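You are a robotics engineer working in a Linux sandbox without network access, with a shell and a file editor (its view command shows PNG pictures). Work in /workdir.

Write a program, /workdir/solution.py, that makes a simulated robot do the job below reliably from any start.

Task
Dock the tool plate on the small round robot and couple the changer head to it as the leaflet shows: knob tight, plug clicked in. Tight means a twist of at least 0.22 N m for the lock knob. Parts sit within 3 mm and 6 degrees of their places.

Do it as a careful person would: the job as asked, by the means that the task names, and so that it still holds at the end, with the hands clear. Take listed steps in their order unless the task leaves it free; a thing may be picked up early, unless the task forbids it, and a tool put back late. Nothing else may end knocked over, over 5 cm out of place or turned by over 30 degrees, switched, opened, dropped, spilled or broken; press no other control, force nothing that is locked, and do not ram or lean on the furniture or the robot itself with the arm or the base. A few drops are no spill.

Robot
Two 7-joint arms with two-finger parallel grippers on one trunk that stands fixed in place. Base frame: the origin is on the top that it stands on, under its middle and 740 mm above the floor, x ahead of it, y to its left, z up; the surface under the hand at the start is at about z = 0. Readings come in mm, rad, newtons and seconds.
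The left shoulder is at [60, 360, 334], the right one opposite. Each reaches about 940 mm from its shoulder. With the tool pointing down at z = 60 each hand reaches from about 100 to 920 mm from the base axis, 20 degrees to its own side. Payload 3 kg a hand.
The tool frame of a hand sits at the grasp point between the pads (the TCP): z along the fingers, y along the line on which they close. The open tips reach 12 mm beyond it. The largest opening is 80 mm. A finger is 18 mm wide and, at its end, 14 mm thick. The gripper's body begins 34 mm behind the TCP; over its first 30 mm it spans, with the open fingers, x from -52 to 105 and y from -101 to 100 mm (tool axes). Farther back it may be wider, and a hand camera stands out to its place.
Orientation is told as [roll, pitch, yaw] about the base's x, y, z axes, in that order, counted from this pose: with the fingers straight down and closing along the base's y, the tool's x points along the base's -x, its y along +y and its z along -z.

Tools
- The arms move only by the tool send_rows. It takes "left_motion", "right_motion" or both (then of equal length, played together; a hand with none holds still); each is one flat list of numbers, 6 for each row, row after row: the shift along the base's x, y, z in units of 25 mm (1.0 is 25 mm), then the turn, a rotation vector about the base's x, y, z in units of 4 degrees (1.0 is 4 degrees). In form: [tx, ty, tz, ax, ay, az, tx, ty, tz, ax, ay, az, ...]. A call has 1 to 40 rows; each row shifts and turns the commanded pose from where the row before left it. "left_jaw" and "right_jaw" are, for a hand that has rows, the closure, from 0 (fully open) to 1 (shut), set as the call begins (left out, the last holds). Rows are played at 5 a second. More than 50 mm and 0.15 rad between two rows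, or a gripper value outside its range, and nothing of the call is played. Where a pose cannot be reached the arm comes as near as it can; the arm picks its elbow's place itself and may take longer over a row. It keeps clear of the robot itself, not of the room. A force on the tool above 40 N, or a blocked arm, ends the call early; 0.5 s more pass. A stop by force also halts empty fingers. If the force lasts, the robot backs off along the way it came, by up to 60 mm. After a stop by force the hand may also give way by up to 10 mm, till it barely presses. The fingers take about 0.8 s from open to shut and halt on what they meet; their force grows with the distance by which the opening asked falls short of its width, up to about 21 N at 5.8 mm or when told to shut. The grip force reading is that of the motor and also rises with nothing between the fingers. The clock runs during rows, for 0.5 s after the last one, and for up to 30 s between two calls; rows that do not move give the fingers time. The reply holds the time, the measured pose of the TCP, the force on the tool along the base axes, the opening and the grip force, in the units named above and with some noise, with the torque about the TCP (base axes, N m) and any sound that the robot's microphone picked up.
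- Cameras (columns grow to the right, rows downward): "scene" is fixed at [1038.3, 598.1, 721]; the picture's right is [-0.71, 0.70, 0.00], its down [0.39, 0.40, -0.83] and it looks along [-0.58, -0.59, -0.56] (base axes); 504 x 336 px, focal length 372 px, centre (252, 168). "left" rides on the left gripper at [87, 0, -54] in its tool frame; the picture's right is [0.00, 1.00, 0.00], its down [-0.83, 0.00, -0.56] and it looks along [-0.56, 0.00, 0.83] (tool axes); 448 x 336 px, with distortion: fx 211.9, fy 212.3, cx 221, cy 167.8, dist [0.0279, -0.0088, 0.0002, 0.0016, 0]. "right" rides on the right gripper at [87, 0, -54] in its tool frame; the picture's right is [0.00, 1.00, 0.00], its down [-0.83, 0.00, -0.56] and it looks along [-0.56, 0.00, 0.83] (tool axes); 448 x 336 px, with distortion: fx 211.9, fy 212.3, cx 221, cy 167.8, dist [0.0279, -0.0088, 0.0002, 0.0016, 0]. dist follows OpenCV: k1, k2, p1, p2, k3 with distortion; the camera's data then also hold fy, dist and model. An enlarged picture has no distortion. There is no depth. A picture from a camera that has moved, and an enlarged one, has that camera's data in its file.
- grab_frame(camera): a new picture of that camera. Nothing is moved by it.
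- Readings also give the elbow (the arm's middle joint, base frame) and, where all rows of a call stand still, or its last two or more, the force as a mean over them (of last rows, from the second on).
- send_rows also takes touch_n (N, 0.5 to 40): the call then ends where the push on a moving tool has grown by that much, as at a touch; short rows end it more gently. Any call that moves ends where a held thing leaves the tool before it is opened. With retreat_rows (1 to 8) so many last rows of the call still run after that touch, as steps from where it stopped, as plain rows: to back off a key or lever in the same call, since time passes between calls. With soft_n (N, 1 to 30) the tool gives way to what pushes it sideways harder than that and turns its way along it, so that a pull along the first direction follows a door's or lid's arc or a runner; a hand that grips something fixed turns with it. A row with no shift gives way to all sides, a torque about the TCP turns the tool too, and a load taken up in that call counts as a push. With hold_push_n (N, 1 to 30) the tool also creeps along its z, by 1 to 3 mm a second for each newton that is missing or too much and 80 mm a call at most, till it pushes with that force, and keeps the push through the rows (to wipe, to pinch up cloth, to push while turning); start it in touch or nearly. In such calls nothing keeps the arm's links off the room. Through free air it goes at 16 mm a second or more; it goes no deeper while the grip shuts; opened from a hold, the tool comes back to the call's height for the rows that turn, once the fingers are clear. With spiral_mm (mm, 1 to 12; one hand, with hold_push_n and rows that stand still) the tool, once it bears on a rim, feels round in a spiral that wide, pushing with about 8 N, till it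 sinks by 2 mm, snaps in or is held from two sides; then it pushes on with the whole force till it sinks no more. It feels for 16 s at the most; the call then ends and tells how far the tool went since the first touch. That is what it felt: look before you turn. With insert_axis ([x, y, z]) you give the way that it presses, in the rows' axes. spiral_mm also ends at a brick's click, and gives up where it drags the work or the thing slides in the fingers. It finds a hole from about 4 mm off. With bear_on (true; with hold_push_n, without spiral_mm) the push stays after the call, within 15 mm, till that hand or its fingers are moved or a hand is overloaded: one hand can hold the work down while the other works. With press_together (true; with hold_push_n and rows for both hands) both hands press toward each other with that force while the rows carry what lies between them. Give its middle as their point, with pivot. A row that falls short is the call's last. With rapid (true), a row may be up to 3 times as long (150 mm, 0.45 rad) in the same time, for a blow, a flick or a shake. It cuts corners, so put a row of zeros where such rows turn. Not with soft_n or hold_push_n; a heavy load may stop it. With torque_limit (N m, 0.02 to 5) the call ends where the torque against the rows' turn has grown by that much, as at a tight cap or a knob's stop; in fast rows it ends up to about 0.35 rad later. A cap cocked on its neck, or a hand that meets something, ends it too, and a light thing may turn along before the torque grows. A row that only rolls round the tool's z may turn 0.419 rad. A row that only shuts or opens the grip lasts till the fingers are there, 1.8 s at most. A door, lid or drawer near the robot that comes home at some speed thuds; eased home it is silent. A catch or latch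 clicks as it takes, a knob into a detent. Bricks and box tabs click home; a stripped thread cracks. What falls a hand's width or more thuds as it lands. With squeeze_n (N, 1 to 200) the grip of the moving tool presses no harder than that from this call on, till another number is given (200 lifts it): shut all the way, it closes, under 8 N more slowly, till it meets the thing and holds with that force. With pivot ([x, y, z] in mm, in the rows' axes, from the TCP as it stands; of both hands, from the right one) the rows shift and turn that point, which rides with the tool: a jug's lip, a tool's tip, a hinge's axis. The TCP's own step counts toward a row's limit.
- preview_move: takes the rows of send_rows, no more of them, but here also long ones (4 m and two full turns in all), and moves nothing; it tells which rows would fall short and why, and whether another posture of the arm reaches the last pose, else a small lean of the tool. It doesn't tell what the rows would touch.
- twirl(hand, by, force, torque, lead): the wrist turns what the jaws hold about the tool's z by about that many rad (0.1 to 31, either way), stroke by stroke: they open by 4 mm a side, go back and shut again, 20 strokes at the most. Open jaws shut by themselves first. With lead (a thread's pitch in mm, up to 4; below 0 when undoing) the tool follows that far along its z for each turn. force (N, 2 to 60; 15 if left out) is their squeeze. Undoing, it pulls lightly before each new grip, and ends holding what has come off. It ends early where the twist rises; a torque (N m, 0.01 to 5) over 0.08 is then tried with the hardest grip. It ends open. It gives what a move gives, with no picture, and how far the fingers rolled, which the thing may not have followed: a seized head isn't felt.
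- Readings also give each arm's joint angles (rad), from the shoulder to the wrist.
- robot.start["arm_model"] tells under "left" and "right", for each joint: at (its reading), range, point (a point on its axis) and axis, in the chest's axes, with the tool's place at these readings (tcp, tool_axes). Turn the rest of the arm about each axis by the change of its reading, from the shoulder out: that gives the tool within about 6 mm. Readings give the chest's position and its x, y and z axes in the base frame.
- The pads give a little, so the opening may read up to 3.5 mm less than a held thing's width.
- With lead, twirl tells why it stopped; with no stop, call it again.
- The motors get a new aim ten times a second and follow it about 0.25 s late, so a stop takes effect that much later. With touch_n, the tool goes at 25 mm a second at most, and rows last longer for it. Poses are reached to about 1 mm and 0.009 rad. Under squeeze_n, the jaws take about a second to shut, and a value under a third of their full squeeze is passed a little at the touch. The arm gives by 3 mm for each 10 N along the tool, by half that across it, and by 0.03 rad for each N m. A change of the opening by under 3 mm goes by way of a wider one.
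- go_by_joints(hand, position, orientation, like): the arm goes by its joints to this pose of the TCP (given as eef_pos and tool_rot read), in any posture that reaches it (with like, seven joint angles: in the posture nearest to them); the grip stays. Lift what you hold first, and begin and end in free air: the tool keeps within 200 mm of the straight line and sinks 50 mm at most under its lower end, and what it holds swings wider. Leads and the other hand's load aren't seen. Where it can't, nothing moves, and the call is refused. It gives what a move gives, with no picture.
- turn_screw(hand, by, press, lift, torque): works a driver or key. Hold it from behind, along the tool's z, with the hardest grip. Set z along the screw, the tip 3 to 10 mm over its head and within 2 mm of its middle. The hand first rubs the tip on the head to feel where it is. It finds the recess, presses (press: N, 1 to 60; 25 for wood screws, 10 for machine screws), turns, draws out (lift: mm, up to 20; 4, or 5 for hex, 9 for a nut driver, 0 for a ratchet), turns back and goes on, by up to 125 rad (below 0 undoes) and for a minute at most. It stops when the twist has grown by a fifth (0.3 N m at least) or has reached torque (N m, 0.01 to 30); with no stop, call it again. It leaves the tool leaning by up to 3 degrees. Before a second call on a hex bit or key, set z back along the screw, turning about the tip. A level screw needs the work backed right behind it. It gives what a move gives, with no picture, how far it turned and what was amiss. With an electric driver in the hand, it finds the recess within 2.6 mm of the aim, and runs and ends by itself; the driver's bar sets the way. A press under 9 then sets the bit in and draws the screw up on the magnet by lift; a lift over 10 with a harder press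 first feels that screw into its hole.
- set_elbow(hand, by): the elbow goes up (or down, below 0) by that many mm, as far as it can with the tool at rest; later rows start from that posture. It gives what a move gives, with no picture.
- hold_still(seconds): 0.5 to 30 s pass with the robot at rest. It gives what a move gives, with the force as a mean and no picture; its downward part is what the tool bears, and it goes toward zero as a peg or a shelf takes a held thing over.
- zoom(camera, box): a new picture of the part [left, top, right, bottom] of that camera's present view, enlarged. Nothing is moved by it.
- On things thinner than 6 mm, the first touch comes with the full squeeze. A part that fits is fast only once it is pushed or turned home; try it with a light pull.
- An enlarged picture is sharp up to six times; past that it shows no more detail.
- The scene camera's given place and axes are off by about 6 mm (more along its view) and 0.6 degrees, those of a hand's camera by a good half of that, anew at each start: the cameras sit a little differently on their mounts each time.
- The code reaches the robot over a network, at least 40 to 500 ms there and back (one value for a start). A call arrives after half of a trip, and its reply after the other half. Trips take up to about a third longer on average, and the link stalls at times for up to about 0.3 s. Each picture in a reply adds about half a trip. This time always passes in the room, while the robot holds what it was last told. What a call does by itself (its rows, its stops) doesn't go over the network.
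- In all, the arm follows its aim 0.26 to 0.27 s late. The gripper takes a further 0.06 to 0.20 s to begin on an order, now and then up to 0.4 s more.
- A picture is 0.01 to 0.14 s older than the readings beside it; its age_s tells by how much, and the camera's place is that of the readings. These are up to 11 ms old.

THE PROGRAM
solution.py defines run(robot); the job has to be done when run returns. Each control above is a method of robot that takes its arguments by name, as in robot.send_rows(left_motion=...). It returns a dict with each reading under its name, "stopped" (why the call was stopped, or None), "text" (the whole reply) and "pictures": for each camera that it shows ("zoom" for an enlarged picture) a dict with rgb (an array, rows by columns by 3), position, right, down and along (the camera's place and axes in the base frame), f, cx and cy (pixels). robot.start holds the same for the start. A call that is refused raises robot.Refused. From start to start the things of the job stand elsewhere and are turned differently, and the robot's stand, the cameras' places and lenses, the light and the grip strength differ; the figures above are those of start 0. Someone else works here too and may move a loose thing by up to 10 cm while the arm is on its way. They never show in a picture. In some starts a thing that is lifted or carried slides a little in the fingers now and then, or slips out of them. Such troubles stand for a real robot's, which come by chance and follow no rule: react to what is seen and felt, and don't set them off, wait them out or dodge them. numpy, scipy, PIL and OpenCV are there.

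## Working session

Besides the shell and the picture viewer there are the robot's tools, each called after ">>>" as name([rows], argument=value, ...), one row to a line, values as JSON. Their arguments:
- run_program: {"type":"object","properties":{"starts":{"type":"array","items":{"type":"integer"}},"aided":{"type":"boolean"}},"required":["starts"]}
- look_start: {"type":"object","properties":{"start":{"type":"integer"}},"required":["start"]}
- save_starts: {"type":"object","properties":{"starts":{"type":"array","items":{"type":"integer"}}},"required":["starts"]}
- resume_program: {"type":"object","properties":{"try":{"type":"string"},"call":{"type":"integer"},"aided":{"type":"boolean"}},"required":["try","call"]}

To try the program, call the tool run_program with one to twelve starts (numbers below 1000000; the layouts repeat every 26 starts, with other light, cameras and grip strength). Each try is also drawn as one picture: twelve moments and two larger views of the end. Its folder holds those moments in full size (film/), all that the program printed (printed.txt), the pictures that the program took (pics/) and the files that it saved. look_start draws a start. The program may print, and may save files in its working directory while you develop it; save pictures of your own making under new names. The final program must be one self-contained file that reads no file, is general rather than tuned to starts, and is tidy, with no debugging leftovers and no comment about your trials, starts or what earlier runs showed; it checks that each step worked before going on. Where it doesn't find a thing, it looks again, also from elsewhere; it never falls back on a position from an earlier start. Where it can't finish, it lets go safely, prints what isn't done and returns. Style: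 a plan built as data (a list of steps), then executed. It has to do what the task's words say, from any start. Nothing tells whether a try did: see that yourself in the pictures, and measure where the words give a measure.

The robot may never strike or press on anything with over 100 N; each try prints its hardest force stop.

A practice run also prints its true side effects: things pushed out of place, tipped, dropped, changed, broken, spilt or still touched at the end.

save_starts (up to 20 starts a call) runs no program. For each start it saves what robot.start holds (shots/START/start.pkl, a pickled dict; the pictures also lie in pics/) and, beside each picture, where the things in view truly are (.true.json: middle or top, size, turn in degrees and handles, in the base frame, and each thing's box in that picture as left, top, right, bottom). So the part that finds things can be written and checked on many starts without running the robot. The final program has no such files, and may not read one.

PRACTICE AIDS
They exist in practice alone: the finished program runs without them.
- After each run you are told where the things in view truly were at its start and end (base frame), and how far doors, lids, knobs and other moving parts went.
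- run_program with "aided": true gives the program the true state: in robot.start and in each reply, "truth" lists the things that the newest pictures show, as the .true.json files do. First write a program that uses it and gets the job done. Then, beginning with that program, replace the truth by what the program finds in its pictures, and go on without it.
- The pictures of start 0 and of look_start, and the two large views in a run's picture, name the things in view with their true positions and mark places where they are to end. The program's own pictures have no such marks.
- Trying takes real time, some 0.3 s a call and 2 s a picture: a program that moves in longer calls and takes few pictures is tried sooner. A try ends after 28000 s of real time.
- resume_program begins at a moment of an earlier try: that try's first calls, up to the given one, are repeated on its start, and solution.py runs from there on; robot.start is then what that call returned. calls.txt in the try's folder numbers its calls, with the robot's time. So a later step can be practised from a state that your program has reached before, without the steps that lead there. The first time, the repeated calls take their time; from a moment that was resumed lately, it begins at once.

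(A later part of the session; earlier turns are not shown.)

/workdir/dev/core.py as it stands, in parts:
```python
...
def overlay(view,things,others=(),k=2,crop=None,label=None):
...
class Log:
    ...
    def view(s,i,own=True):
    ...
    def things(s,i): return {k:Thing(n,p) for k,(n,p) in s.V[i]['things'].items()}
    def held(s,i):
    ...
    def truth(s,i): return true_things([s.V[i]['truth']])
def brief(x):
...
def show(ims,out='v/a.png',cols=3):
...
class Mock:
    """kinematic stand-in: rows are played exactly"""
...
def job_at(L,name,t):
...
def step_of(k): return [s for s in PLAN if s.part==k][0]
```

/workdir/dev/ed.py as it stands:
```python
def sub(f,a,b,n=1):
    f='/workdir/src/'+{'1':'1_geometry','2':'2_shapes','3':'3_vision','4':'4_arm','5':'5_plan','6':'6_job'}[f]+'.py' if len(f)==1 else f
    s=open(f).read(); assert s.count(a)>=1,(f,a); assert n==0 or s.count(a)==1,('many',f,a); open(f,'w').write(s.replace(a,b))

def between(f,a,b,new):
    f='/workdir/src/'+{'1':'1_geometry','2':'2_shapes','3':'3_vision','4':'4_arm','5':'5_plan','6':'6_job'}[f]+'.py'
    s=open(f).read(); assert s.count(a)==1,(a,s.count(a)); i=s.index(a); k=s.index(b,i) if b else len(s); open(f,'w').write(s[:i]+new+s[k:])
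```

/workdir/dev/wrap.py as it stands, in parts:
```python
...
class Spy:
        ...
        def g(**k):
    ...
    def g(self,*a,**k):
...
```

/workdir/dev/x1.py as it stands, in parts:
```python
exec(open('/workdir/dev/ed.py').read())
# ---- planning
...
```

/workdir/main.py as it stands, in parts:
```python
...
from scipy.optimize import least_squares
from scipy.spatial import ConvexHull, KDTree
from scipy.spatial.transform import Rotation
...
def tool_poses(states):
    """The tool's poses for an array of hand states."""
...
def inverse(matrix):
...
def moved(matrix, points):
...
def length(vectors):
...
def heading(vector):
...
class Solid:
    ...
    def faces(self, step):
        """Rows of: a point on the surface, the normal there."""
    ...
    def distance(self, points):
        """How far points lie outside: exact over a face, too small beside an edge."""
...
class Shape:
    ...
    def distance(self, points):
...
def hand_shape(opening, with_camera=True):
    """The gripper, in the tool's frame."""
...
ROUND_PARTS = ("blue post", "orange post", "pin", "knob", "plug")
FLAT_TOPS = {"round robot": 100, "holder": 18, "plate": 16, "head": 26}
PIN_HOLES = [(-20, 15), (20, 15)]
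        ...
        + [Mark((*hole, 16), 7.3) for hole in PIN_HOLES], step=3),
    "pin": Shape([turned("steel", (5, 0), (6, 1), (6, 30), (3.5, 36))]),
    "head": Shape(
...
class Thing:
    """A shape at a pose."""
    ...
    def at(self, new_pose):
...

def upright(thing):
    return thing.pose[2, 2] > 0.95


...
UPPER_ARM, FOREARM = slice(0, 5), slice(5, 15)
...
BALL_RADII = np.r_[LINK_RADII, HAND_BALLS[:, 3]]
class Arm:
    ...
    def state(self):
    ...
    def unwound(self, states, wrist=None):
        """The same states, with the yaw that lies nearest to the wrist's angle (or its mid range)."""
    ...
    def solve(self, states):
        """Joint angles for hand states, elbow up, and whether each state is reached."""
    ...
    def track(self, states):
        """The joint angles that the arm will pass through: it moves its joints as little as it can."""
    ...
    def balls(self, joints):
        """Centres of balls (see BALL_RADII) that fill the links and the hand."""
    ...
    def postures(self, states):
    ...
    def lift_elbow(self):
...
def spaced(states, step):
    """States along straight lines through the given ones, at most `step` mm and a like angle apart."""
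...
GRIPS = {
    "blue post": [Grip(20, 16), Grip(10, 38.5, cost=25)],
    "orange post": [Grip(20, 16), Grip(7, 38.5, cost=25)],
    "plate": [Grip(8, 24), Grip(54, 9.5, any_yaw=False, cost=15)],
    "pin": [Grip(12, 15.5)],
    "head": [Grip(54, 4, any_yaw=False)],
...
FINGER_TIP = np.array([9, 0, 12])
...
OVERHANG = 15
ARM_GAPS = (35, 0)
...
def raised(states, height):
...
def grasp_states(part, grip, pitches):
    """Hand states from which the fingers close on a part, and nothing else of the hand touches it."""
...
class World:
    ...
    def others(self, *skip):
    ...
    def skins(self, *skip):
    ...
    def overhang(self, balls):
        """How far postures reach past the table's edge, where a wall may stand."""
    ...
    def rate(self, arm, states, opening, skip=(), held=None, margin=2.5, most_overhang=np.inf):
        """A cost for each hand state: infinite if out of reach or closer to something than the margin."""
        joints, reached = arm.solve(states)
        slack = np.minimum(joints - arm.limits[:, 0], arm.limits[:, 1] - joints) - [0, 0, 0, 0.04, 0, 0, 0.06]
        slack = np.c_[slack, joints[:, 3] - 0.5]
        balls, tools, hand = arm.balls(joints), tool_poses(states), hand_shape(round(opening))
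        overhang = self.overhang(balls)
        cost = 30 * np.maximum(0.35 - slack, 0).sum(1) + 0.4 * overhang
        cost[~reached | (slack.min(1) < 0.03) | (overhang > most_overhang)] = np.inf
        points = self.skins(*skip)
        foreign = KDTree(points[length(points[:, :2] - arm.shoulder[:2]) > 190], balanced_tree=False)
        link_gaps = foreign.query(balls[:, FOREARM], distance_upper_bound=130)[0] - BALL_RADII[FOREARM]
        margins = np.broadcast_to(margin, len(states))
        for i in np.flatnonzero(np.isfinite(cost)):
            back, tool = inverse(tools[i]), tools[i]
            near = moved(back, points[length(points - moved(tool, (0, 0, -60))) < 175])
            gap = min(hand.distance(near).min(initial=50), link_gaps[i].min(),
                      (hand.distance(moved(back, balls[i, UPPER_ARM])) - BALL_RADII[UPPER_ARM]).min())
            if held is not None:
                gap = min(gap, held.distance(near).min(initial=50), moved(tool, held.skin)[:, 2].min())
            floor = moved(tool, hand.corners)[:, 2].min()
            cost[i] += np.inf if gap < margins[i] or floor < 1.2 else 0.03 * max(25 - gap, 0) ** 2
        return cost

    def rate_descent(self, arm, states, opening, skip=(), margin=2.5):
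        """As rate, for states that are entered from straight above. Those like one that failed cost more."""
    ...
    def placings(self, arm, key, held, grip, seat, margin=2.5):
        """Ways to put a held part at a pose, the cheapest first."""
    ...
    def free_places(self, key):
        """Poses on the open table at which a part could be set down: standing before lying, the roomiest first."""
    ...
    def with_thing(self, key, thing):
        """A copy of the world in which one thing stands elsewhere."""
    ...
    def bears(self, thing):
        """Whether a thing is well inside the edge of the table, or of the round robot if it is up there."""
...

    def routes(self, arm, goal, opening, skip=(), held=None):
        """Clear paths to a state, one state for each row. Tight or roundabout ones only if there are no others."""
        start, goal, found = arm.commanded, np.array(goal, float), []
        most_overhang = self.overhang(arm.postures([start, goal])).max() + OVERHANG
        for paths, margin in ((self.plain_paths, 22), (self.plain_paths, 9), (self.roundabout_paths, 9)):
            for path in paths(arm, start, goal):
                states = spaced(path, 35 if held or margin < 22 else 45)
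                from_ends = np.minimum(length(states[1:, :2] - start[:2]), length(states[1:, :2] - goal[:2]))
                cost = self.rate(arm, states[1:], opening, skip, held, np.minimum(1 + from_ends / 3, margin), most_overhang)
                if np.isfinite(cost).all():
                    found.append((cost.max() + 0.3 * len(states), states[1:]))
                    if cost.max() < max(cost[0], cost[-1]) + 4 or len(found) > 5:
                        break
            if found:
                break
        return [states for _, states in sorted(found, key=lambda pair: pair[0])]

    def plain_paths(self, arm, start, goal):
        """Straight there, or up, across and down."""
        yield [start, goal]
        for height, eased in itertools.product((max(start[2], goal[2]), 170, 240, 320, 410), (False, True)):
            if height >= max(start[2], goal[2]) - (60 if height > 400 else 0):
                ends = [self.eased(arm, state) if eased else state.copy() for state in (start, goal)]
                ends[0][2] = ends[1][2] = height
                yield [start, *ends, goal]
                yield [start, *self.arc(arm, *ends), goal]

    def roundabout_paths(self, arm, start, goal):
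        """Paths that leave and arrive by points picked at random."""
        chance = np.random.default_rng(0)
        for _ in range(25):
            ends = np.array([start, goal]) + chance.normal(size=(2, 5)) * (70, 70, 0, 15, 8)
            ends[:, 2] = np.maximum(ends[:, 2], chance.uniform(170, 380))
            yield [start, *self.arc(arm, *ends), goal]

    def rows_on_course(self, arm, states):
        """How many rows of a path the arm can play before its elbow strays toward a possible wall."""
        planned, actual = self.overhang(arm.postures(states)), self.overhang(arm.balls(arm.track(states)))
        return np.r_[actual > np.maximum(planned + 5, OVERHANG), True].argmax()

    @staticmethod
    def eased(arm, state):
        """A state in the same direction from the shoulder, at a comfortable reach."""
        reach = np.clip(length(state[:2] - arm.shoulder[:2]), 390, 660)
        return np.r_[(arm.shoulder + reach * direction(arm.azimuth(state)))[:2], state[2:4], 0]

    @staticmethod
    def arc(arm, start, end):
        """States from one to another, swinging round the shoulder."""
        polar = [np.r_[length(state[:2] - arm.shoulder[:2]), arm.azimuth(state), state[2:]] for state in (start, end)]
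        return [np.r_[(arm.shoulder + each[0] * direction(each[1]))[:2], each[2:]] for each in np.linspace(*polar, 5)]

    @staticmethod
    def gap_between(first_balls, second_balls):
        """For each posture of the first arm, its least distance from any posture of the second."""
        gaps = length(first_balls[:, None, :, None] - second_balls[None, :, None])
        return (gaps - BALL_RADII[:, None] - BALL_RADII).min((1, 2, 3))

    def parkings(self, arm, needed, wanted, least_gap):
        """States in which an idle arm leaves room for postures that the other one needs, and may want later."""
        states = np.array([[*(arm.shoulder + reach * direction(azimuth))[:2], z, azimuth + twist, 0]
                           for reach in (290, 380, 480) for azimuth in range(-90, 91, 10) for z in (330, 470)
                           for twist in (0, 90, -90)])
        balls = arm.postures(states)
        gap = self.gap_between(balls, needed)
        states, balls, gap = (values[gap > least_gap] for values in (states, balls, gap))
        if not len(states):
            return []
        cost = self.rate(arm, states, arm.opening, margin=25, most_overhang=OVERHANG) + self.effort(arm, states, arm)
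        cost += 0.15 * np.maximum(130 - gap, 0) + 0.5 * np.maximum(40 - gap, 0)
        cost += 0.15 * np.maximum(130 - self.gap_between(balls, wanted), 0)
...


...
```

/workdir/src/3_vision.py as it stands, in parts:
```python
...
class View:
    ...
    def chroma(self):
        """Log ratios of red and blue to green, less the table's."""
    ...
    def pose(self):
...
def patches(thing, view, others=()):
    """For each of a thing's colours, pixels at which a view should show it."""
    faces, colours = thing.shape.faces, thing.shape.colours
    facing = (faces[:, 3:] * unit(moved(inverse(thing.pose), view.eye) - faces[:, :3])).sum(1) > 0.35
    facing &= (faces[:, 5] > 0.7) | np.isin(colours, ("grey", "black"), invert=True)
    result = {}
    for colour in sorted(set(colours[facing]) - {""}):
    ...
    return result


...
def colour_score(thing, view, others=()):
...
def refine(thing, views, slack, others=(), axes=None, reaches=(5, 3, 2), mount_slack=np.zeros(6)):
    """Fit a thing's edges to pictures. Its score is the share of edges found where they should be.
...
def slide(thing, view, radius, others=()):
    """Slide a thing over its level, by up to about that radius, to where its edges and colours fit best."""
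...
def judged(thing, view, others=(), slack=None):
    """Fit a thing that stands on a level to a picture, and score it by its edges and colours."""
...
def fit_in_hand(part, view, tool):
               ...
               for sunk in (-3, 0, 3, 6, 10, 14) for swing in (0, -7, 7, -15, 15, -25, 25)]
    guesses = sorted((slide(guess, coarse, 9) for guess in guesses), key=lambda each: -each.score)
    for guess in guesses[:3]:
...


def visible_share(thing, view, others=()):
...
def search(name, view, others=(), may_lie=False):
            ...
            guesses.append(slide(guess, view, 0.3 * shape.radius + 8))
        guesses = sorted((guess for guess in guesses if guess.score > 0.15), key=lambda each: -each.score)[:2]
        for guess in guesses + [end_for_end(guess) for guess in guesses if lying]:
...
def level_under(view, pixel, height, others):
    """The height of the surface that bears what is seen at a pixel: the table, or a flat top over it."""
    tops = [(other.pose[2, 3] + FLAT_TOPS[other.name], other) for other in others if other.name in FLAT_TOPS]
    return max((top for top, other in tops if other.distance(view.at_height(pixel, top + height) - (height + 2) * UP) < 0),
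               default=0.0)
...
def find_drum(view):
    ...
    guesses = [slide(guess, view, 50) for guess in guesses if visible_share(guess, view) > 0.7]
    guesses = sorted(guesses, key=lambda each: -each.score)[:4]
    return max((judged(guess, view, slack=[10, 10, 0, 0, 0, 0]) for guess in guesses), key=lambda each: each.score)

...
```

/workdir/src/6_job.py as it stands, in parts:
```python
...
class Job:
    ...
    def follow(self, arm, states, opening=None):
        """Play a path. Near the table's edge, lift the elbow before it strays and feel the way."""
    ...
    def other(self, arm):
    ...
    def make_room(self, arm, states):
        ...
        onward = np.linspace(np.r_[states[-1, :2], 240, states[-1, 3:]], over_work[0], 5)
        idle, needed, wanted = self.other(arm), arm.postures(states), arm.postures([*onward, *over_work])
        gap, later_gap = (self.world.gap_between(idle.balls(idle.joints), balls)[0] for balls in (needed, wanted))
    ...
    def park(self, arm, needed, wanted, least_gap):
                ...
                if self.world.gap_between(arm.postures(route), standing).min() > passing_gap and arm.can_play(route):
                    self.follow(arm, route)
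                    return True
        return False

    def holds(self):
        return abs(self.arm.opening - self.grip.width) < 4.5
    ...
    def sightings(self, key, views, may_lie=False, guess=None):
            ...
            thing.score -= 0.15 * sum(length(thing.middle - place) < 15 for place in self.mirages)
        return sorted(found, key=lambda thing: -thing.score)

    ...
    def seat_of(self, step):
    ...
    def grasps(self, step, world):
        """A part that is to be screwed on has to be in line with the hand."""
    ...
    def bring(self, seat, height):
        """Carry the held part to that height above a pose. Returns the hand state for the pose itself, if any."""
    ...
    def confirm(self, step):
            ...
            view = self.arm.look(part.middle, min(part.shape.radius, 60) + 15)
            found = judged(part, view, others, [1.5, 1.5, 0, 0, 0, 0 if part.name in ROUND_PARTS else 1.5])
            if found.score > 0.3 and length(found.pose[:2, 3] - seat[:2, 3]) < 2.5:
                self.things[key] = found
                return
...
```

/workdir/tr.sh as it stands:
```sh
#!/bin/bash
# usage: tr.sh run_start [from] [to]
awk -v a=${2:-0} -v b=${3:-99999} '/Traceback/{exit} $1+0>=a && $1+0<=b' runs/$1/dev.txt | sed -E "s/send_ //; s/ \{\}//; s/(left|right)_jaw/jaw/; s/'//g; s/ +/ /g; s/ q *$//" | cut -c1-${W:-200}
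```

```bash
cd /workdir && cat >> dev/core.py <<'E'
Mock.set_elbow=lambda s,**k:{'stopped':None}
def why(w,arm,states,opening,skip=(),held=None):
    """one word for each state"""
    out=[]
    q,ok=arm.solve(states); balls=arm.balls(q); tools=tool_poses(states); hand=hand_shape(round(opening))
    for i,s in enumerate(states):
        sl=np.r_[np.minimum(q[i]-arm.limits[:,0],arm.limits[:,1]-q[i])-[0,0,0,.04,0,0,.06],q[i,3]-.5]
        if not ok[i]: out.append('reach'); continue
        if sl.min()<.03: out.append('q%d'%(sl.argmin()+1)); continue
        back=inverse(tools[i]); G={}
        for t in w.others(*skip):
            p=t.skin; G['hand-'+t.name]=hand.distance(moved(back,p)).min()
            if held is not None: G['held-'+t.name]=held.distance(moved(back,p)).min()
            p=p[length(p[:,:2]-arm.shoulder[:2])>190]
            if len(p): G['link-'+t.name]=(length(balls[i,FOREARM][:,None]-p).min(1)-BALL_RADII[FOREARM]).min()
        G['self']=(hand.distance(moved(back,balls[i,UPPER_ARM]))-BALL_RADII[UPPER_ARM]).min(); G['floor']=moved(tools[i],hand.corners)[:,2].min()
        k=min(G,key=G.get); oh=w.overhang(balls[i:i+1])[0]; out.append(('%s%.0f'%(k,G[k]) if G[k]<25 else '.')+('/oh%.0f'%oh if oh>5 else ''))
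    return ' '.join(out)
E
cat > dev/a22.py <<'E'
exec(open('/workdir/dev/core.py').read())
L=Log('014_start33'); j=job_at(L,'set_down',562.9); arm=j.arm; idle=j.other(arm); w=j.world
print(arm.state.round(),arm.joints,idle.state.round(),idle.joints); print(w.table.round().tolist(), w.known_free.round().tolist())
n=0
for place in w.free_places('knob'):
    ch=w.placings(arm,'knob',j.held,j.grip,place,0.3)
    if ch and n<2:
        n+=1; goal=raised(ch[0].state,30); print(goal.round(),ch[0].cost)
        for path in list(w.plain_paths(arm,arm.commanded,goal))[:9:2]: print('  ',why(w,arm,spaced(path,35),arm.opening,['knob'],j.held))
E
python3 dev/a22.py | cut -c1-330
```

```text
[ 23. 195.  72. -75.  43.] [-0.052 -0.23   1.787  2.92   0.543  1.012 -0.15 ] [ 532. -278.  471.  100.   -0.] [ 0.368 -0.265 -0.171  1.998 -0.04   1.407 -1.539]
[[1072.0, -233.0], [1071.0, -220.0], [1065.0, -207.0], [1023.0, -158.0], [986.0, -119.0], [909.0, -36.0], [819.0, 54.0], [767.0, 101.0], [671.0, 184.0], [389.0, 390.0], [277.0, 422.0], [-88.0, 346.0], [-93.0, 343.0], [-97.0, 339.0], [-102.0, 336.0], [-119.0, 319.0], [-136.0, 302.0], [-181.0, 256.0], [-292.0, 141.0], [-295.0, 137
[ 591. -230.   47.   60.   43.] 2.2952471479001537
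   hand-mast21 hand-mast5 hand-mast-0 hand-mast-15 hand-mast-3 link-head11 link-head-16 link-head-29 hand-head-32 hand-head-32 hand-pin-32 hand-plate-32 hand-round robot-24 hand-round robot-25 hand-round robot-25 hand-round robot-26 hand-round robot-17 hand-round robot-10 hand-round robot-3 hand-round robot11 . .
   hand-mast21 hand-mast21 hand-mast-10 hand-mast-18 hand-mast-24 hand-mast-23 hand-mast-23 hand-mast-4 hand-mast7 hand-head6 hand-head-9 hand-head-23 hand-head-31 hand-head-32 link-head-40 link-head-40 link-head-40 hand-head-32 hand-head-32 hand-head-23 hand-round robot-12 hand-round robot-12 hand-round robot-6 hand-round robot
   hand-mast21 link-mast11 hand-mast-6 link-mast-18 link-mast-35 link-mast-52 link-mast-48 link-mast-50 link-mast-34 link-mast-40 link-mast-53 link-mast-52 link-mast-38 link-mast-15 link-mast8 hand-round robot23 hand-round robot14 hand-round robot6 hand-round robot-6 hand-round robot-6 hand-head-6 hand-head-22 hand-head-30 hand-
   hand-mast21 hand-mast19 hand-mast16 hand-mast18/oh30 hand-mast-3/oh10 hand-mast-4 hand-mast-9 hand-mast-3 hand-mast25 . . . . . . hand-head20 hand-head11 hand-head4 hand-head1 hand-head1 hand-plate9 hand-head9 hand-head14 . . . . . . . . .
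   hand-mast21 hand-mast8 hand-mast-7 hand-mast-17 hand-mast-30 link-mast-36 link-mast-43 link-mast-43 link-mast-21 link-mast-34 link-mast-38 link-mast-31 link-mast-16 link-mast7 . . . . . . . held-head15 hand-head5 held-head-9 held-head-7 hand-head-0 hand-head20 . hand-head22 hand-head21 . . . .
[ 545. -290.   47.   60.   43.] 3.0820609227556326
   hand-mast21 hand-mast3 hand-mast-3 hand-mast-19 hand-mast-4 link-head10 link-head-18 link-head-40 link-head-43 link-head-46 link-head-36 hand-pin-32 hand-plate-32 hand-round robot-25 hand-round robot-25 hand-round robot-25 hand-round robot-25 hand-round robot-26 hand-round robot-20 hand-round robot2 . .
   hand-mast21 hand-mast21 hand-mast-10 hand-mast-20 hand-mast-25 hand-mast-22 hand-mast-23 hand-mast-6 hand-mast-2 hand-head12 hand-head-1 hand-head-12 hand-head-17 hand-head-22 hand-head-31 hand-head-31 hand-head-32 hand-head-32 hand-head-32 hand-head-32 hand-head-24 hand-round robot-13 hand-round robot-12 hand-round robot11 .
   hand-mast21 link-mast11 hand-mast-6 link-mast-18 link-mast-35 link-mast-52 link-mast-48 link-mast-50 link-mast-36 link-mast-39 link-mast-52 link-mast-57 link-mast-46 link-mast-26 link-mast-3 link-mast20 hand-round robot23 hand-round robot14 hand-round robot6 hand-round robot-2 held-round robot-7 hand-round robot-8 hand-round 
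   hand-mast21 hand-mast19 hand-mast16 hand-mast18/oh30 hand-mast-3/oh10 hand-mast-6 hand-mast-14 hand-mast-4 hand-mast19 . . . . . . . . hand-head23 hand-head20 hand-head18 hand-head19 hand-head16 hand-head17 hand-head14 hand-head23 . . . . . . .
   hand-mast21 hand-mast8 hand-mast-7 hand-mast-17 hand-mast-30 link-mast-36 link-mast-43 link-mast-43 link-mast-22 link-mast-35 link-mast-41 link-mast-37 link-mast-24 link-mast-3 link-mast18 . . . . . . . . held-head19 held-head5 hand-head-2 hand-head3 hand-head22 hand-head14 hand-head2 hand-head24 hand-round robot15 . .
```

```bash
cd /workdir && t=$(grep -m1 "set_in pin 1" runs/014_start36/dev.txt | awk '{print $1}'); W=170 ./tr.sh 014_start36 $t 9999 | grep -E "=>|TROUBLE|pic|confirm" | grep -v -E "=> (find|fetch|set_in|line_up) " | head -40; cat > dev/a16.py <<'E'
exec(open('/workdir/dev/core.py').read())
L=Log('014_start36'); 
S=[s for s in L.L['snaps'] if s['name']=='push_clear']
j=job_at(L,'push_clear',S[-1]['t']); w=j.world
key=S[0]['args'][0]; part=j.things[key]; arm=j.arms[1]
for k,t in j.things.items(): print(k,brief(t),end='; ')
for p in (-30,30,36):
    st=arm.unwound(grasp_states(part,GRIPS['pin'][0],(p,))); st=st[arm.solve(st)[1]]
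    print(p,st[:,3].round(),why(w,arm,st,32,[key]),'|',why(w,arm,raised(st,55),32,[key]))
ims=[]
for i,v in enumerate(L.V):
    if 'confirm' in v['tag'] and 'pin 1' in v['things'] and len(ims)<3: ims.append(overlay(L.view(i),[Thing('pin',L.things(i)['plate'].pose@pose((-20,15,4)))],k=1,label=str(i)))
show(ims)
E
python3 dev/a16.py
```

```text
 227.1 confirm plate
 227.1 pic 38 left
 227.1 => confirm plate@[599.3, -79.9, 124.0] y179.8 t0.0 s0.77 seat [599.1 -80.4 124. ] cpu 0.2
 230.7 => approach left c18 [641.0, 110.0, 28.0, -135.0, 0.0] w12 dTrue cpu 0.2
 230.7 pick pin 1 left c18 [641.0, 110.0, 28.0, -135.0, 0.0] w12 dTrue
 230.7 pic 39 left
 230.7 => look_again pin@[641.2, 110.6, 0.0] y0.0 t0.0 s0.74 cpu 0.1
 234.3 pic 40 left
 234.3 => look_again pin@[641.4, 111.1, 0.0] y0.0 t0.0 s0.70 cpu 0.1
 242.7 => approach left c14 [619.0, -95.0, 155.0, -75.0, 0.0] wNone dTrue cpu 0.4
 243.9 pic 41 left
 243.9 => look_in_hand pin@[1.3, 0.1, 27.6] y180.0 t179.4 s0.39 lean 0.6 cpu 0.4
 243.9 => adjust plate@[599.1, -79.7, 124.0] y179.8 t0.0 s0.80 cpu 0.1
 248.8 => lower foot 129.0 seat 128.0 cpu 0.0
 252.1 confirm pin 1
 252.1 pic 42 left
 256.7 pic 43 left
 259.5 pic 44 left
 259.5 TROUBLE confirm the pin 1 does not sit in its place
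 259.5 TROUBLE set_in the pin 1 does not sit in its place
 261.5 pic 45 left
 261.5 => inspect NOT THERE cpu 4.8
 269.5 pic 46 left
 269.5 pic 47 left
 292.0 pic 48 right
 292.0 => inspect NOT THERE cpu 3.4
 296.2 pic 49 right
 296.2 => inspect NOT THERE cpu 1.6
 299.2 pic 50 right
 299.2 => inspect NOT THERE cpu 0.5
 303.0 pic 51 right
 303.0 => inspect NOT THERE cpu 2.6
 306.7 pic 52 right
 306.7 => inspect NOT THERE cpu 4.1
 314.3 pic 53 right
 314.3 => inspect NOT THERE cpu 2.1
 318.2 pic 54 right
 318.2 => inspect NOT THERE cpu 0.9
 324.9 pic 55 right
 324.9 pic 56 right
round robot round robot@[599.1, -80.4, 0.0] y-179.8 t0.0 s0.00; leaflet leaflet@[850.4, -351.6, 0.0] y174.2 t0.0 s0.00; holder holder@[870.4, -61.4, -0.0] y-0.0 t0.0 s0.00; head head@[487.0, -263.4, 0.0] y-2.6 t0.0 s0.00; knob knob@[704.0, 123.2, 0.0] y0.0 t0.0 s0.00; plug plug@[817.4, 108.0, 0.0] y0.0 t0.0 s0.00; blue post blue post@[637.7, -80.7, 88.0] y-179.9 t0.0 s0.00; orange post orange post@[560.8, -80.9, 88.0] y-179.8 t0.0 s0.00; pin 2 pin@[909.9, -148.5, 0.0] y0.0 t0.0 s0.00; plate plate@[599.1, -79.7, 124.0] y179.8 t0.0 s0.00; pin 1 pin@[535.3, -278.0, 32.0] y-2.9 t90.0 s0.00; -30 [177.] hand-leaflet-20 | hand-leaflet-11
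30 [-3.] hand-leaflet-20 | hand-leaflet-11
36 [-3.] hand-leaflet-28 | hand-leaflet-17
```

View /workdir/v/a.png

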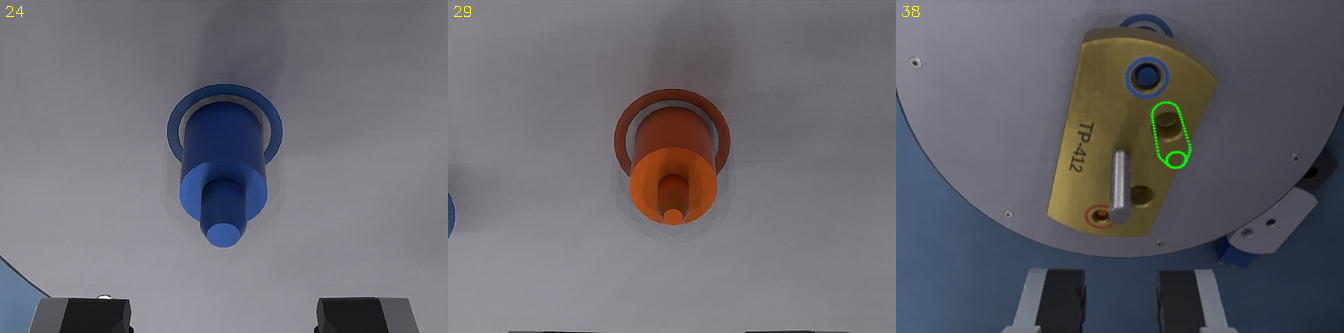

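```bash
cd /workdir && cat > dev/a16.py <<'E'
exec(open('/workdir/dev/core.py').read())
L=Log('014_start36'); ims=[]
for i in (40,41,42,43,44,45):
    th=L.things(i); v=L.view(i); oth=[t for k,t in th.items() if k!='pin 1']
    p=L.held(i) or (th['pin 1'] if i==40 else Thing('pin',th['plate'].pose@pose((-20,15,4))))
    f=judged(p,v,oth,[1.5,1.5,0,0,0,0]); e=refine(p,[v],[1.5,1.5,0,0,0,0],oth)
    print(i,brief(f),'edge %.2f'%e.score,'colour %.2f'%colour_score(f,v,oth),v.camera.tint.round(2))
    px=patches(f,v,oth)['steel'].round().astype(int); print('   chroma',np.median(v.chroma[px[:,1],px[:,0]],0).round(2))
    ims.append(overlay(v,[f] if i%2 else [],oth,k=1,label=str(i)))
show(ims)
E
python3 dev/a16.py
```

```text
40 pin@[641.4, 111.1, 0.0] y0.0 t0.0 s0.70 edge 0.72 colour 0.98 [-0.21  0.24]
   chroma [-0.    0.01]
41 pin@[619.6, -93.4, 150.5] y-75.0 t0.4 s0.27 edge 0.37 colour 0.69 [-0.21  0.24]
   chroma [ 0.23 -0.18]
42 pin@[619.5, -95.6, 128.0] y179.8 t0.0 s0.30 edge 0.60 colour 0.37 [-0.21  0.24]
   chroma [ 0.32 -0.51]
43 pin@[619.4, -96.0, 128.0] y179.8 t0.0 s0.23 edge 0.16 colour 0.59 [-0.21  0.24]
   chroma [ 0.25 -0.22]
44 pin@[619.0, -95.6, 128.0] y179.8 t0.0 s0.17 edge 0.43 colour 0.24 [-0.21  0.24]
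   chroma [ 0.3 -0.4]
45 pin@[618.8, -95.8, 128.0] y179.8 t0.0 s0.21 edge 0.40 colour 0.39 [-0.21  0.24]
   chroma [ 0.3  -0.39]
```

View /workdir/v/a.png

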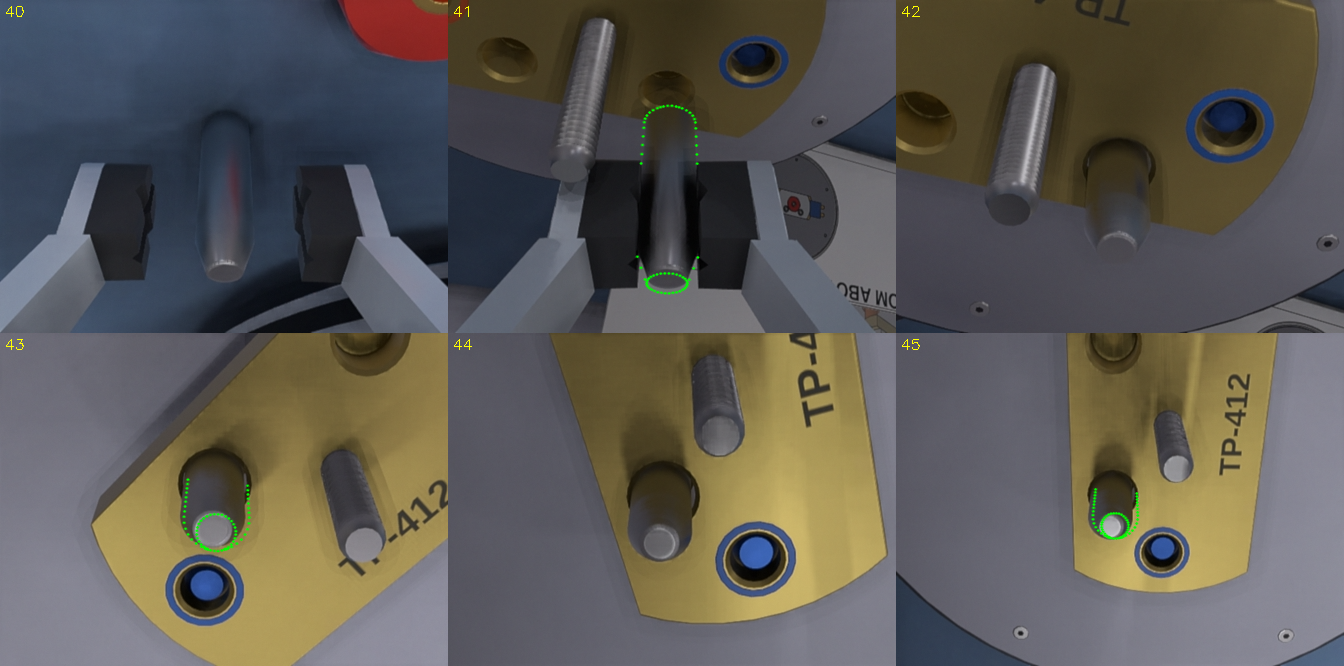

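```bash
cd /workdir && cat > dev/a23.py <<'E'
exec(open('/workdir/dev/core.py').read())
import os
def best_fit(part,view,others):
    starts=[part.at(pose((dx,dy,0))@part.pose) for dx,dy in ((0,0),(1,0),(-1,0),(0,1),(0,-1))]
    return max((refine(s,[view],[1,1,0,1.5,1.5,0],others,reaches=(4,2.5,2)) for s in starts),key=lambda t:t.score)
P=[];N=[]
for run in sorted(os.listdir('runs')):
  if run[:3] in('012','013','014') and os.path.exists('runs/%s/log.pkl'%run):
    L=Log(run)
    for i,V in enumerate(L.V):
        if not V['tag'].endswith('confirm') or 'plate' not in V['things']: continue
        th=L.things(i); tr=L.truth(i)
        if th['plate'].pose[2,3]<100 or ('head' in th and th['head'].pose[2,3]>100): continue
        v=L.view(i)
        for h in PIN_HOLES:
            p=Thing('pin',th['plate'].pose@pose((*h,4)))
            oth=[t for k,t in th.items() if not(t.name=='pin' and length(t.middle-p.middle)<10)]
            if visible_share(p,v,oth)<.5: continue
            there=any(t.name=='pin' and length(t.middle-p.middle)<5 for t in tr.values())
            a=judged(p,v,oth,[1.5,1.5,0,0,0,0]).score; b=best_fit(p,v,oth).score
            (P if there else N).append((round(a,2),round(b,2),run[:3]+'/'+run[9:],i))
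print(len(P),len(N))
print('pos old',sorted(P)[:8]); print('pos new',sorted(P,key=lambda r:r[1])[:8]); print('neg old',sorted(N)[-4:]); print('neg new',sorted(N,key=lambda r:r[1])[-6:])
E
python3 dev/a23.py
```

```text
84 74
pos old [(0.17, 0.48, '014/36', 44), (0.23, 0.42, '014/36', 43), (0.27, 0.79, '014/33', 46), (0.29, 0.6, '012/8', 36), (0.29, 0.74, '012/4', 36), (0.3, 0.62, '014/36', 42), (0.3, 0.91, '013/4', 50), (0.31, 0.76, '014/33', 39)]
pos new [(0.23, 0.42, '014/36', 43), (0.17, 0.48, '014/36', 44), (0.29, 0.6, '012/8', 36), (0.3, 0.62, '014/36', 42), (0.36, 0.68, '012/4', 37), (0.41, 0.7, '014/40', 70), (0.33, 0.72, '012/12', 36), (0.34, 0.73, '014/34', 40)]
neg old [(0.1, 0.5, '012/9', 32), (0.11, 0.54, '014/30', 34), (0.12, 0.39, '012/3', 32), (0.13, 0.67, '014/40', 62)]
neg new [(0.07, 0.45, '013/9', 32), (0.08, 0.46, '013/4', 32), (0.08, 0.46, '014/26', 32), (0.1, 0.5, '012/9', 32), (0.11, 0.54, '014/30', 34), (0.13, 0.67, '014/40', 62)]
```

```bash
cd /workdir && python3 - <<'E'
exec(open('/workdir/dev/ed.py').read())
sub('3','''    facing &= (faces[:, 5] > 0.7) | np.isin(colours, ("grey", "black"), invert=True)
''','''    on_gold = any(other.name == "plate" and other.distance(thing.middle) < 10 for other in others)
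    mirroring = ["grey", "black"] + ["steel"] * (on_gold and upright(thing))
    facing &= (faces[:, 5] > 0.7) | np.isin(colours, mirroring, invert=True)
''')
sub('3','''"""For each of a thing's colours, pixels at which a view should show it."""''','''"""For each of a thing's colours, pixels at which a view should show it. Sides that mirror are left out."""''')
E
cat > dev/a23.py <<'E'
exec(open('/workdir/dev/core.py').read())
import os
P=[];N=[]
for run in sorted(os.listdir('runs')):
  if run[:3] in('012','013','014') and os.path.exists('runs/%s/log.pkl'%run):
    L=Log(run)
    for i,V in enumerate(L.V):
        if not V['tag'].endswith('confirm') or 'plate' not in V['things']: continue
        th=L.things(i); tr=L.truth(i)
        if th['plate'].pose[2,3]<100 or ('head' in th and th['head'].pose[2,3]>100): continue
        v=L.view(i)
        for h in PIN_HOLES:
            p=Thing('pin',th['plate'].pose@pose((*h,4)))
            oth=[t for k,t in th.items() if not(t.name=='pin' and length(t.middle-p.middle)<10)]
            if visible_share(p,v,oth)<.5: continue
            there=any(t.name=='pin' and length(t.middle-p.middle)<5 for t in tr.values())
            a=judged(p,v,oth,[1.5,1.5,0,0,0,0]); s=slide(p,v,2,oth); b=judged(s,v,oth,[1.5,1.5,0,0,0,0]); c=judged(s,v,oth,[1.5,1.5,0,1.5,1.5,0])
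            (P if there else N).append((round(a.score,2),round(b.score,2),round(max(a.score,c.score),2),round(float(length((c.middle-p.middle)[:2])),1),len(patches(p,v,oth)),run[:3]+'/'+run[9:],i))
print(len(P),len(N))
for k in range(3): print('pos',k,sorted(P,key=lambda r:r[k])[:5]); print('neg',k,sorted(N,key=lambda r:r[k])[-3:])
print(sorted(P,key=lambda r:r[3])[-4:])
E
python3 dev/a23.py
```

```text
Traceback (most recent call last):
  File "/workdir/dev/a23.py", line 17, in <module>
    a=judged(p,v,oth,[1.5,1.5,0,0,0,0]); s=slide(p,v,2,oth); b=judged(s,v,oth,[1.5,1.5,0,0,0,0]); c=judged(s,v,oth,[1.5,1.5,0,1.5,1.5,0])
  File "/workdir/src/3_vision.py", line 281, in judged
    thing.score *= 0.2 + 0.8 * colour_score(thing, view, others)
                               ~~~~~~~~~~~~^^^^^^^^^^^^^^^^^^^^^
  File "/workdir/src/3_vision.py", line 185, in colour_score
    fits = [sample(view.colour(colour), pixels[None]).mean() for colour, pixels in patches(thing, view, others).items()]
                                                                                   ~~~~~~~^^^^^^^^^^^^^^^^^^^^^
  File "/workdir/src/3_vision.py", line 162, in patches
    mirroring = ["grey", "black"] + ["steel"] * (on_gold and upright(thing))
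                                    ~~~~~~~~~~^~~~~~~~~~~~~~~~~~~~~~~~~~~~~~
TypeError: can't multiply sequence by non-int of type 'numpy.bool'
```

```bash
cd /workdir && python3 - <<'E'
exec(open('/workdir/dev/ed.py').read())
sub('3','''    mirroring = ["grey", "black"] + ["steel"] * (on_gold and upright(thing))
''','''    mirroring = ("grey", "black", "steel") if on_gold and upright(thing) else ("grey", "black")
''')
E
python3 dev/a23.py
```

```text
84 74
pos 0 [(0.07, 0.07, 0.07, 1.1, 0, '014/36', 43), (0.09, 0.09, 0.09, 0.5, 0, '014/36', 44), (0.12, 0.12, 0.12, 0.5, 0, '012/8', 36), (0.12, 0.12, 0.12, 1.0, 0, '014/36', 42), (0.13, 0.13, 0.14, 0.4, 0, '012/12', 36)]
neg 0 [(0.1, 0.1, 0.1, 1.3, 0, '012/9', 32), (0.11, 0.11, 0.11, 1.5, 0, '014/30', 34), (0.13, 0.13, 0.13, 0.4, 0, '014/40', 62)]
pos 1 [(0.07, 0.07, 0.07, 1.1, 0, '014/36', 43), (0.09, 0.09, 0.09, 0.5, 0, '014/36', 44), (0.12, 0.12, 0.12, 0.5, 0, '012/8', 36), (0.12, 0.12, 0.12, 1.0, 0, '014/36', 42), (0.13, 0.13, 0.14, 0.4, 0, '012/12', 36)]
neg 1 [(0.1, 0.1, 0.1, 1.3, 0, '012/9', 32), (0.11, 0.11, 0.11, 1.5, 0, '014/30', 34), (0.13, 0.13, 0.13, 0.4, 0, '014/40', 62)]
pos 2 [(0.07, 0.07, 0.07, 1.1, 0, '014/36', 43), (0.09, 0.09, 0.09, 0.5, 0, '014/36', 44), (0.12, 0.12, 0.12, 0.5, 0, '012/8', 36), (0.12, 0.12, 0.12, 1.0, 0, '014/36', 42), (0.13, 0.13, 0.14, 0.4, 0, '012/12', 36)]
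neg 2 [(0.1, 0.1, 0.1, 1.3, 0, '012/9', 32), (0.11, 0.11, 0.11, 1.5, 0, '014/30', 34), (0.13, 0.13, 0.13, 0.4, 0, '014/40', 62)]
[(0.15, 0.15, 0.15, 1.4, 0, '014/33', 39), (0.16, 0.16, 0.16, 1.5, 0, '013/13', 44), (0.17, 0.17, 0.17, 1.5, 0, '014/29', 78), (0.16, 0.16, 0.16, 1.7, 0, '014/31', 40)]
```

```bash
cd /workdir && python3 - <<'E'
exec(open('/workdir/dev/ed.py').read())
sub('2','(6, 30), (3.5, 36))]),','(6, 30), (3.5, 36))], step=1.5),')
E
python3 dev/a23.py
```

```text
80 65
pos 0 [(0.16, 0.16, 0.17, 0.9, 0, '013/11', 42), (0.17, 0.17, 0.17, 0.3, 0, '013/2', 54), (0.31, 0.8, 0.84, 2.3, 1, '014/36', 43), (0.41, 0.83, 0.84, 2.0, 1, '014/36', 44), (0.61, 0.6, 0.62, 0.4, 1, '012/8', 36)]
neg 0 [(0.21, 0.22, 0.21, 0.4, 1, '012/8', 32), (0.21, 0.21, 0.24, 1.6, 1, '013/7', 38), (0.25, 0.32, 0.33, 2.7, 1, '014/33', 32)]
pos 1 [(0.16, 0.16, 0.17, 0.9, 0, '013/11', 42), (0.17, 0.17, 0.17, 0.3, 0, '013/2', 54), (0.64, 0.26, 0.64, 1.7, 1, '014/36', 42), (0.65, 0.53, 0.65, 0.6, 1, '012/4', 37), (0.61, 0.6, 0.62, 0.4, 1, '012/8', 36)]
neg 1 [(0.08, 0.25, 0.25, 4.4, 1, '013/2', 45), (0.05, 0.28, 0.29, 4.1, 1, '012/12', 32), (0.25, 0.32, 0.33, 2.7, 1, '014/33', 32)]
pos 2 [(0.16, 0.16, 0.17, 0.9, 0, '013/11', 42), (0.17, 0.17, 0.17, 0.3, 0, '013/2', 54), (0.61, 0.6, 0.62, 0.4, 1, '012/8', 36), (0.64, 0.26, 0.64, 1.7, 1, '014/36', 42), (0.65, 0.53, 0.65, 0.6, 1, '012/4', 37)]
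neg 2 [(0.08, 0.25, 0.25, 4.4, 1, '013/2', 45), (0.05, 0.28, 0.29, 4.1, 1, '012/12', 32), (0.25, 0.32, 0.33, 2.7, 1, '014/33', 32)]
[(0.64, 0.26, 0.64, 1.7, 1, '014/36', 42), (0.82, 0.84, 0.83, 1.9, 1, '014/31', 40), (0.41, 0.83, 0.84, 2.0, 1, '014/36', 44), (0.31, 0.8, 0.84, 2.3, 1, '014/36', 43)]
```

```bash
cd /workdir && python3 - <<'E'
exec(open('/workdir/dev/ed.py').read())
sub('3','''    tops = [(other.pose[2, 3] + FLAT_TOPS[other.name], other) for other in others if other.name in FLAT_TOPS]
''','''    tops = [(FLAT_TOPS[other.name], other) for other in others if other.name in FLAT_TOPS]
''')
sub('2','"plate": 16, "head": 26}','"plate": 140, "head": 166}')
sub('6','''            found = judged(part, view, others, [1.5, 1.5, 0, 0, 0, 0 if part.name in ROUND_PARTS else 1.5])
            if found.score > 0.3 and length(found.pose[:2, 3] - seat[:2, 3]) < 2.5:
''','''            slack = [1.5, 1.5, 0, 0, 0, 0 if part.name in ROUND_PARTS else 1.5]
            found = max((judged(guess, view, others, slack) for guess in (part, slide(part, view, 2, others))), key=by_score)
            if found.score > 0.36 and length(found.pose[:2, 3] - seat[:2, 3]) < 3:
''')
sub('2','''def upright(thing):''','''def by_score(thing):
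    return thing.score


def best_first(things):
    return sorted(things, key=by_score, reverse=True)


def upright(thing):''')
sub('3','sorted((slide(guess, coarse, 9) for guess in guesses), key=lambda each: -each.score)','best_first(slide(guess, coarse, 9) for guess in guesses)')
sub('3','sorted((guess for guess in guesses if guess.score > 0.15), key=lambda each: -each.score)[:2]','best_first(guess for guess in guesses if guess.score > 0.15)[:2]')
sub('3','sorted(guesses, key=lambda each: -each.score)[:4]','best_first(guesses)[:4]',0)
sub('3','key=lambda each: each.score)','key=by_score)')
sub('6','sorted(found, key=lambda thing: -thing.score)','best_first(found)')
E
cat > dev/a24.py <<'E'
exec(open('/workdir/dev/core.py').read())
L=Log('014_start36'); S=[s for s in L.L['snaps'] if s['name']=='push_clear']; j=job_at(L,'push_clear',S[-1]['t']); j.things.pop('pin 1')
print([(c.cost,c.state.round()) for c in j.grasps(step_of('pin 2'),j.world)][:3])
L=Log('014_start43'); S=[s for s in L.L['snaps'] if s['name']=='push_clear']; j=job_at(L,'push_clear',S[0]['t']); w=j.world
key='plug'; part=j.things[key]; print(brief(part),part.pose[:3,2].round(2),brief(j.things['leaflet']))
points=w.skins(key)
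for forward in np.array([(0,1,0),(0,-1,0),(0,0,1),(0,0,-1)])@part.pose[:3,:3].T:
    r=[]
    for d in (35,55,80,110,140,180):
        there=part.at(pose(d*forward)@part.pose); g=w.with_thing(key,there).grasps(key,j.seat_of(step_of(key)),j.arm)
        r.append((int(there.distance(points).min()),bool(w.bears(there)),round(g[0].cost) if g else None))
    behind=part.middle+((part.skin-part.middle)@forward).min()*forward; n=0
    for arm in j.arms:
        st=arm.unwound([[*(behind-17*forward),heading(forward)+y,p] for y in (0,90,180,270) for p in range(-28,50,7)]); st[:,2]=np.abs(tool_poses(st)[:,2,:3])@FINGER_TIP+3
        n+=np.isfinite(w.rate_descent(arm,st,0)).sum()
    print(forward.round(2),r,n)
show([overlay(L.view(len(L.V)-2),[],k=1),overlay(L.view(len(L.V)-1),[part],k=1)],cols=2)
E
python3 dev/a24.py
```

```text
[(np.float64(50.82121982110431), array([ 910., -149.,   30.,   30.,  -36.])), (np.float64(52.63086223160671), array([ 910., -149.,   30.,  195.,   30.])), (np.float64(53.007180585180734), array([ 910., -149.,   30.,   15.,  -30.]))]
plug@[564.3, -231.1, 9.0] y72.3 t90.0 s0.00 [0.3  0.95 0.  ] leaflet@[595.7, -382.7, 0.0] y178.0 t0.0 s0.00
[-0.95  0.3  -0.  ] [(6, True, None), (-7, True, None), (-3, True, None), (-3, True, None), (-7, True, None), (-7, True, None)] 3
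[ 0.95 -0.3   0.  ] [(40, True, None), (36, True, None), (29, True, 28), (22, True, 21), (15, True, 23), (7, True, 25)] 2
[0.3  0.95 0.  ] [(24, True, None), (20, True, None), (19, True, None), (19, True, None), (19, True, None), (8, True, None)] 1
[-0.3  -0.95 -0.  ] [(18, True, None), (3, True, None), (-4, True, None), (2, True, None), (20, True, None), (47, True, None)] 0
```

```bash
cd /workdir && python3 - <<'E'
exec(open('/workdir/dev/ed.py').read())
# A: keep off the other shoulder
sub('5','''        cost = 30 * np.maximum(0.35 - slack, 0).sum(1) + 0.4 * overhang
''','''        other_shoulder = (length(balls - arm.shoulder * (1, -1, 1)) - BALL_RADII).min(1)
        cost = 30 * np.maximum(0.35 - slack, 0).sum(1) + 0.4 * overhang + 0.004 * np.maximum(190 - other_shoulder, 0) ** 2
''')
# D: roadmap
between('5','    def routes(self','    def plain_paths','''    def routes(self, arm, goal, opening, skip=(), held=None):
        """Clear paths to a state, one state for each row. Tight or winding ones only if there are no others."""
        start, goal, found = arm.commanded, np.array(goal, float), []
        most_overhang = self.overhang(arm.postures([start, goal])).max() + OVERHANG

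        def costs(states, margin=9):
            from_ends = np.minimum(length(states[:, :2] - start[:2]), length(states[:, :2] - goal[:2]))
            return self.rate(arm, states, opening, skip, held, np.minimum(1 + from_ends / 3, margin), most_overhang)

        for paths, margin in ((self.plain_paths(arm, start, goal), 22), (self.plain_paths(arm, start, goal), 9),
                              (self.winding_paths(start, goal, costs), 9)):
            for path in paths:
                states = spaced(path, 35 if held or margin < 22 else 45)[1:]
                cost = costs(states, margin)
                if np.isfinite(cost).all():
                    found.append((cost.max() + 0.3 * len(states), states))
                    if cost.max() < max(cost[0], cost[-1]) + 4 or len(found) > 5:
                        break
            if found:
                break
        return [states for _, states in sorted(found, key=lambda pair: pair[0])]

''')
between('5','    def roundabout_paths','    def rows_on_course','''    @staticmethod
    def winding_paths(start, goal, costs):
        """The shortest clear path through a web of states picked at random, if there is one."""
        chance = np.random.default_rng(0)
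        scatter = chance.normal(size=(900, 5)) * chance.uniform(0.2, 1.5, (900, 1)) * (90, 90, 130, 40, 15)
        scatter[:, 2] = np.abs(scatter[:, 2])
        nodes = np.vstack([start, goal, start + chance.uniform(-0.4, 1.4, (900, 1)).clip(0, 1) * (goal - start) + scatter])
        cost = np.r_[0, 0, costs(nodes[2:])]
        nodes, cost = nodes[np.isfinite(cost)], cost[np.isfinite(cost)]
        links = length((nodes[:, None] - nodes) / (35, 35, 35, 12, 7)) ** 1.3 * (20 + cost[:, None] + cost)
        for _ in range(40):
            before, chain = dijkstra(links, indices=1, return_predecessors=True)[1], [0]
            while before[chain[-1]] >= 0:
                chain.append(before[chain[-1]])
            if chain[-1] != 1:
                return
            legs = [spaced(nodes[[a, b]], 35)[1:] for a, b in zip(chain, chain[1:])]
            blocked = np.repeat(np.arange(len(legs)), [len(leg) for leg in legs])[np.isinf(costs(np.vstack(legs)))]
            if not len(blocked):
                yield nodes[chain]
                return
            for leg in blocked:
                links[chain[leg], chain[leg + 1]] = links[chain[leg + 1], chain[leg]] = 0

''')
sub('1','from scipy.spatial import ConvexHull','from scipy.sparse.csgraph import dijkstra\nfrom scipy.spatial import ConvexHull')
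# B: tracked postures
sub('6','self.other(arm), arm.postures(states), arm.postures([*onward, *over_work])','self.other(arm), arm.balls(arm.track(states)), arm.postures([*onward, *over_work])')
sub('6','''                    self.follow(arm, route)
                    return True
''','''                    self.follow(arm, route)
                    if self.world.gap_between(arm.balls(arm.joints), needed)[0] < ARM_GAPS[0]:
                        arm.lift_elbow()
                    return True
''')
sub('5','for reach in (290, 380, 480) for azimuth','for reach in (290, 380, 480, 580) for azimuth')
E
cat > dev/a22.py <<'E'
exec(open('/workdir/dev/core.py').read())
L=Log('014_start33'); j=job_at(L,'set_down',562.9); arm=j.arm; idle=j.other(arm); w=j.world
n=0
for place in w.free_places('knob'):
    ch=w.placings(arm,'knob',j.held,j.grip,place,0.3)
    if ch and n<3:
        n+=1; goal=raised(ch[0].state,30); t=time.process_time(); rs=w.routes(arm,goal,arm.opening,['knob'],j.held); print(goal.round(),[len(r) for r in rs],round(time.process_time()-t,1))
        if rs: print('  ',why(w,arm,rs[0],arm.opening,['knob'],j.held))
L=Log('013_start2'); j=job_at(L,'set_down',242.6); t=time.process_time(); print(j.bring(j.seat_of(step_of('plate')),35),time.process_time()-t)
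E
python3 dev/a22.py | cut -c1-330
```

```text
[ 591. -230.   47.   60.   43.] [27] 6.8
   hand-mast15 hand-mast22 hand-mast17 . . . . . . . hand-head22 hand-head23 . . . . . . . . . hand-round robot24 hand-round robot17 hand-round robot17 . . .
[ 545. -290.   47.   60.   43.] [28] 6.7
   hand-mast12 . . . . . . . . . . . hand-head20 hand-head21 . hand-head21 hand-head17 hand-head19 hand-head18 hand-head22 hand-round robot20 hand-round robot18 . hand-round robot23 hand-round robot13 hand-round robot19 . .
[ 620. -160.   47.   90.   43.] [30] 7.0
   hand-mast16 hand-mast23 hand-mast21 . . . . . . . . . . . . hand-head24 hand-head21 hand-head21 hand-head23 hand-head23 hand-head25 . . . . . hand-round robot22 . . .
   move right 10 [430.0, -51.0, 196.0, 77.0, -15.0]
[429.94683248 -50.59166582 161.3         77.30376436 -15.06879001] 3.3416054079999995
```

```bash
cd /workdir && cat > dev/a25.py <<'E'
exec(open('/workdir/dev/core.py').read())
import os
for run in sorted(os.listdir('runs')):
  if run[:3] in sys.argv[1:]:
    L=Log(run); last={}
    seq=[(-1,L.L['start'].get('truth') or [])]+[(i,V['truth'] or []) for i,V in enumerate(L.V)]
    for i,T in seq:
        for t in T:
            if t['name'] in('leaflet','peg holder','small round robot'):
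                c=np.array(t['centre']); n=t['name']
                if n in last and length(c-last[n][1])>1.5: print(run,n,'pics',last[n][0],i,L.V[i]['tag'][-25:],last[n][1],c,t['yaw'],t['tilt'])
                if n not in last or length(c-last[n][1])>1.5: last[n]=(i,c)
                else: last[n]=(i,last[n][1])
E
python3 dev/a25.py 013 014
```

```text
013_start6 leaflet pics 36 37 fetch/pick/look_again [ 763. -359.  133.] [ 774. -353.  133.] 171.0 0
014_start33 leaflet pics 26 27 t_in/line_up/look_in_hand [476. 225. 133.] [478. 227. 133.] -52.0 0
014_start36 leaflet pics 62 63 fetch/push_clear/inspect [ 843. -348.  133.] [ 847. -351.  133.] 174.0 0
014_start40 leaflet pics 55 56 fetch/pick/look_again [744. 159. 133.] [751. 159. 133.] -92.0 0
```

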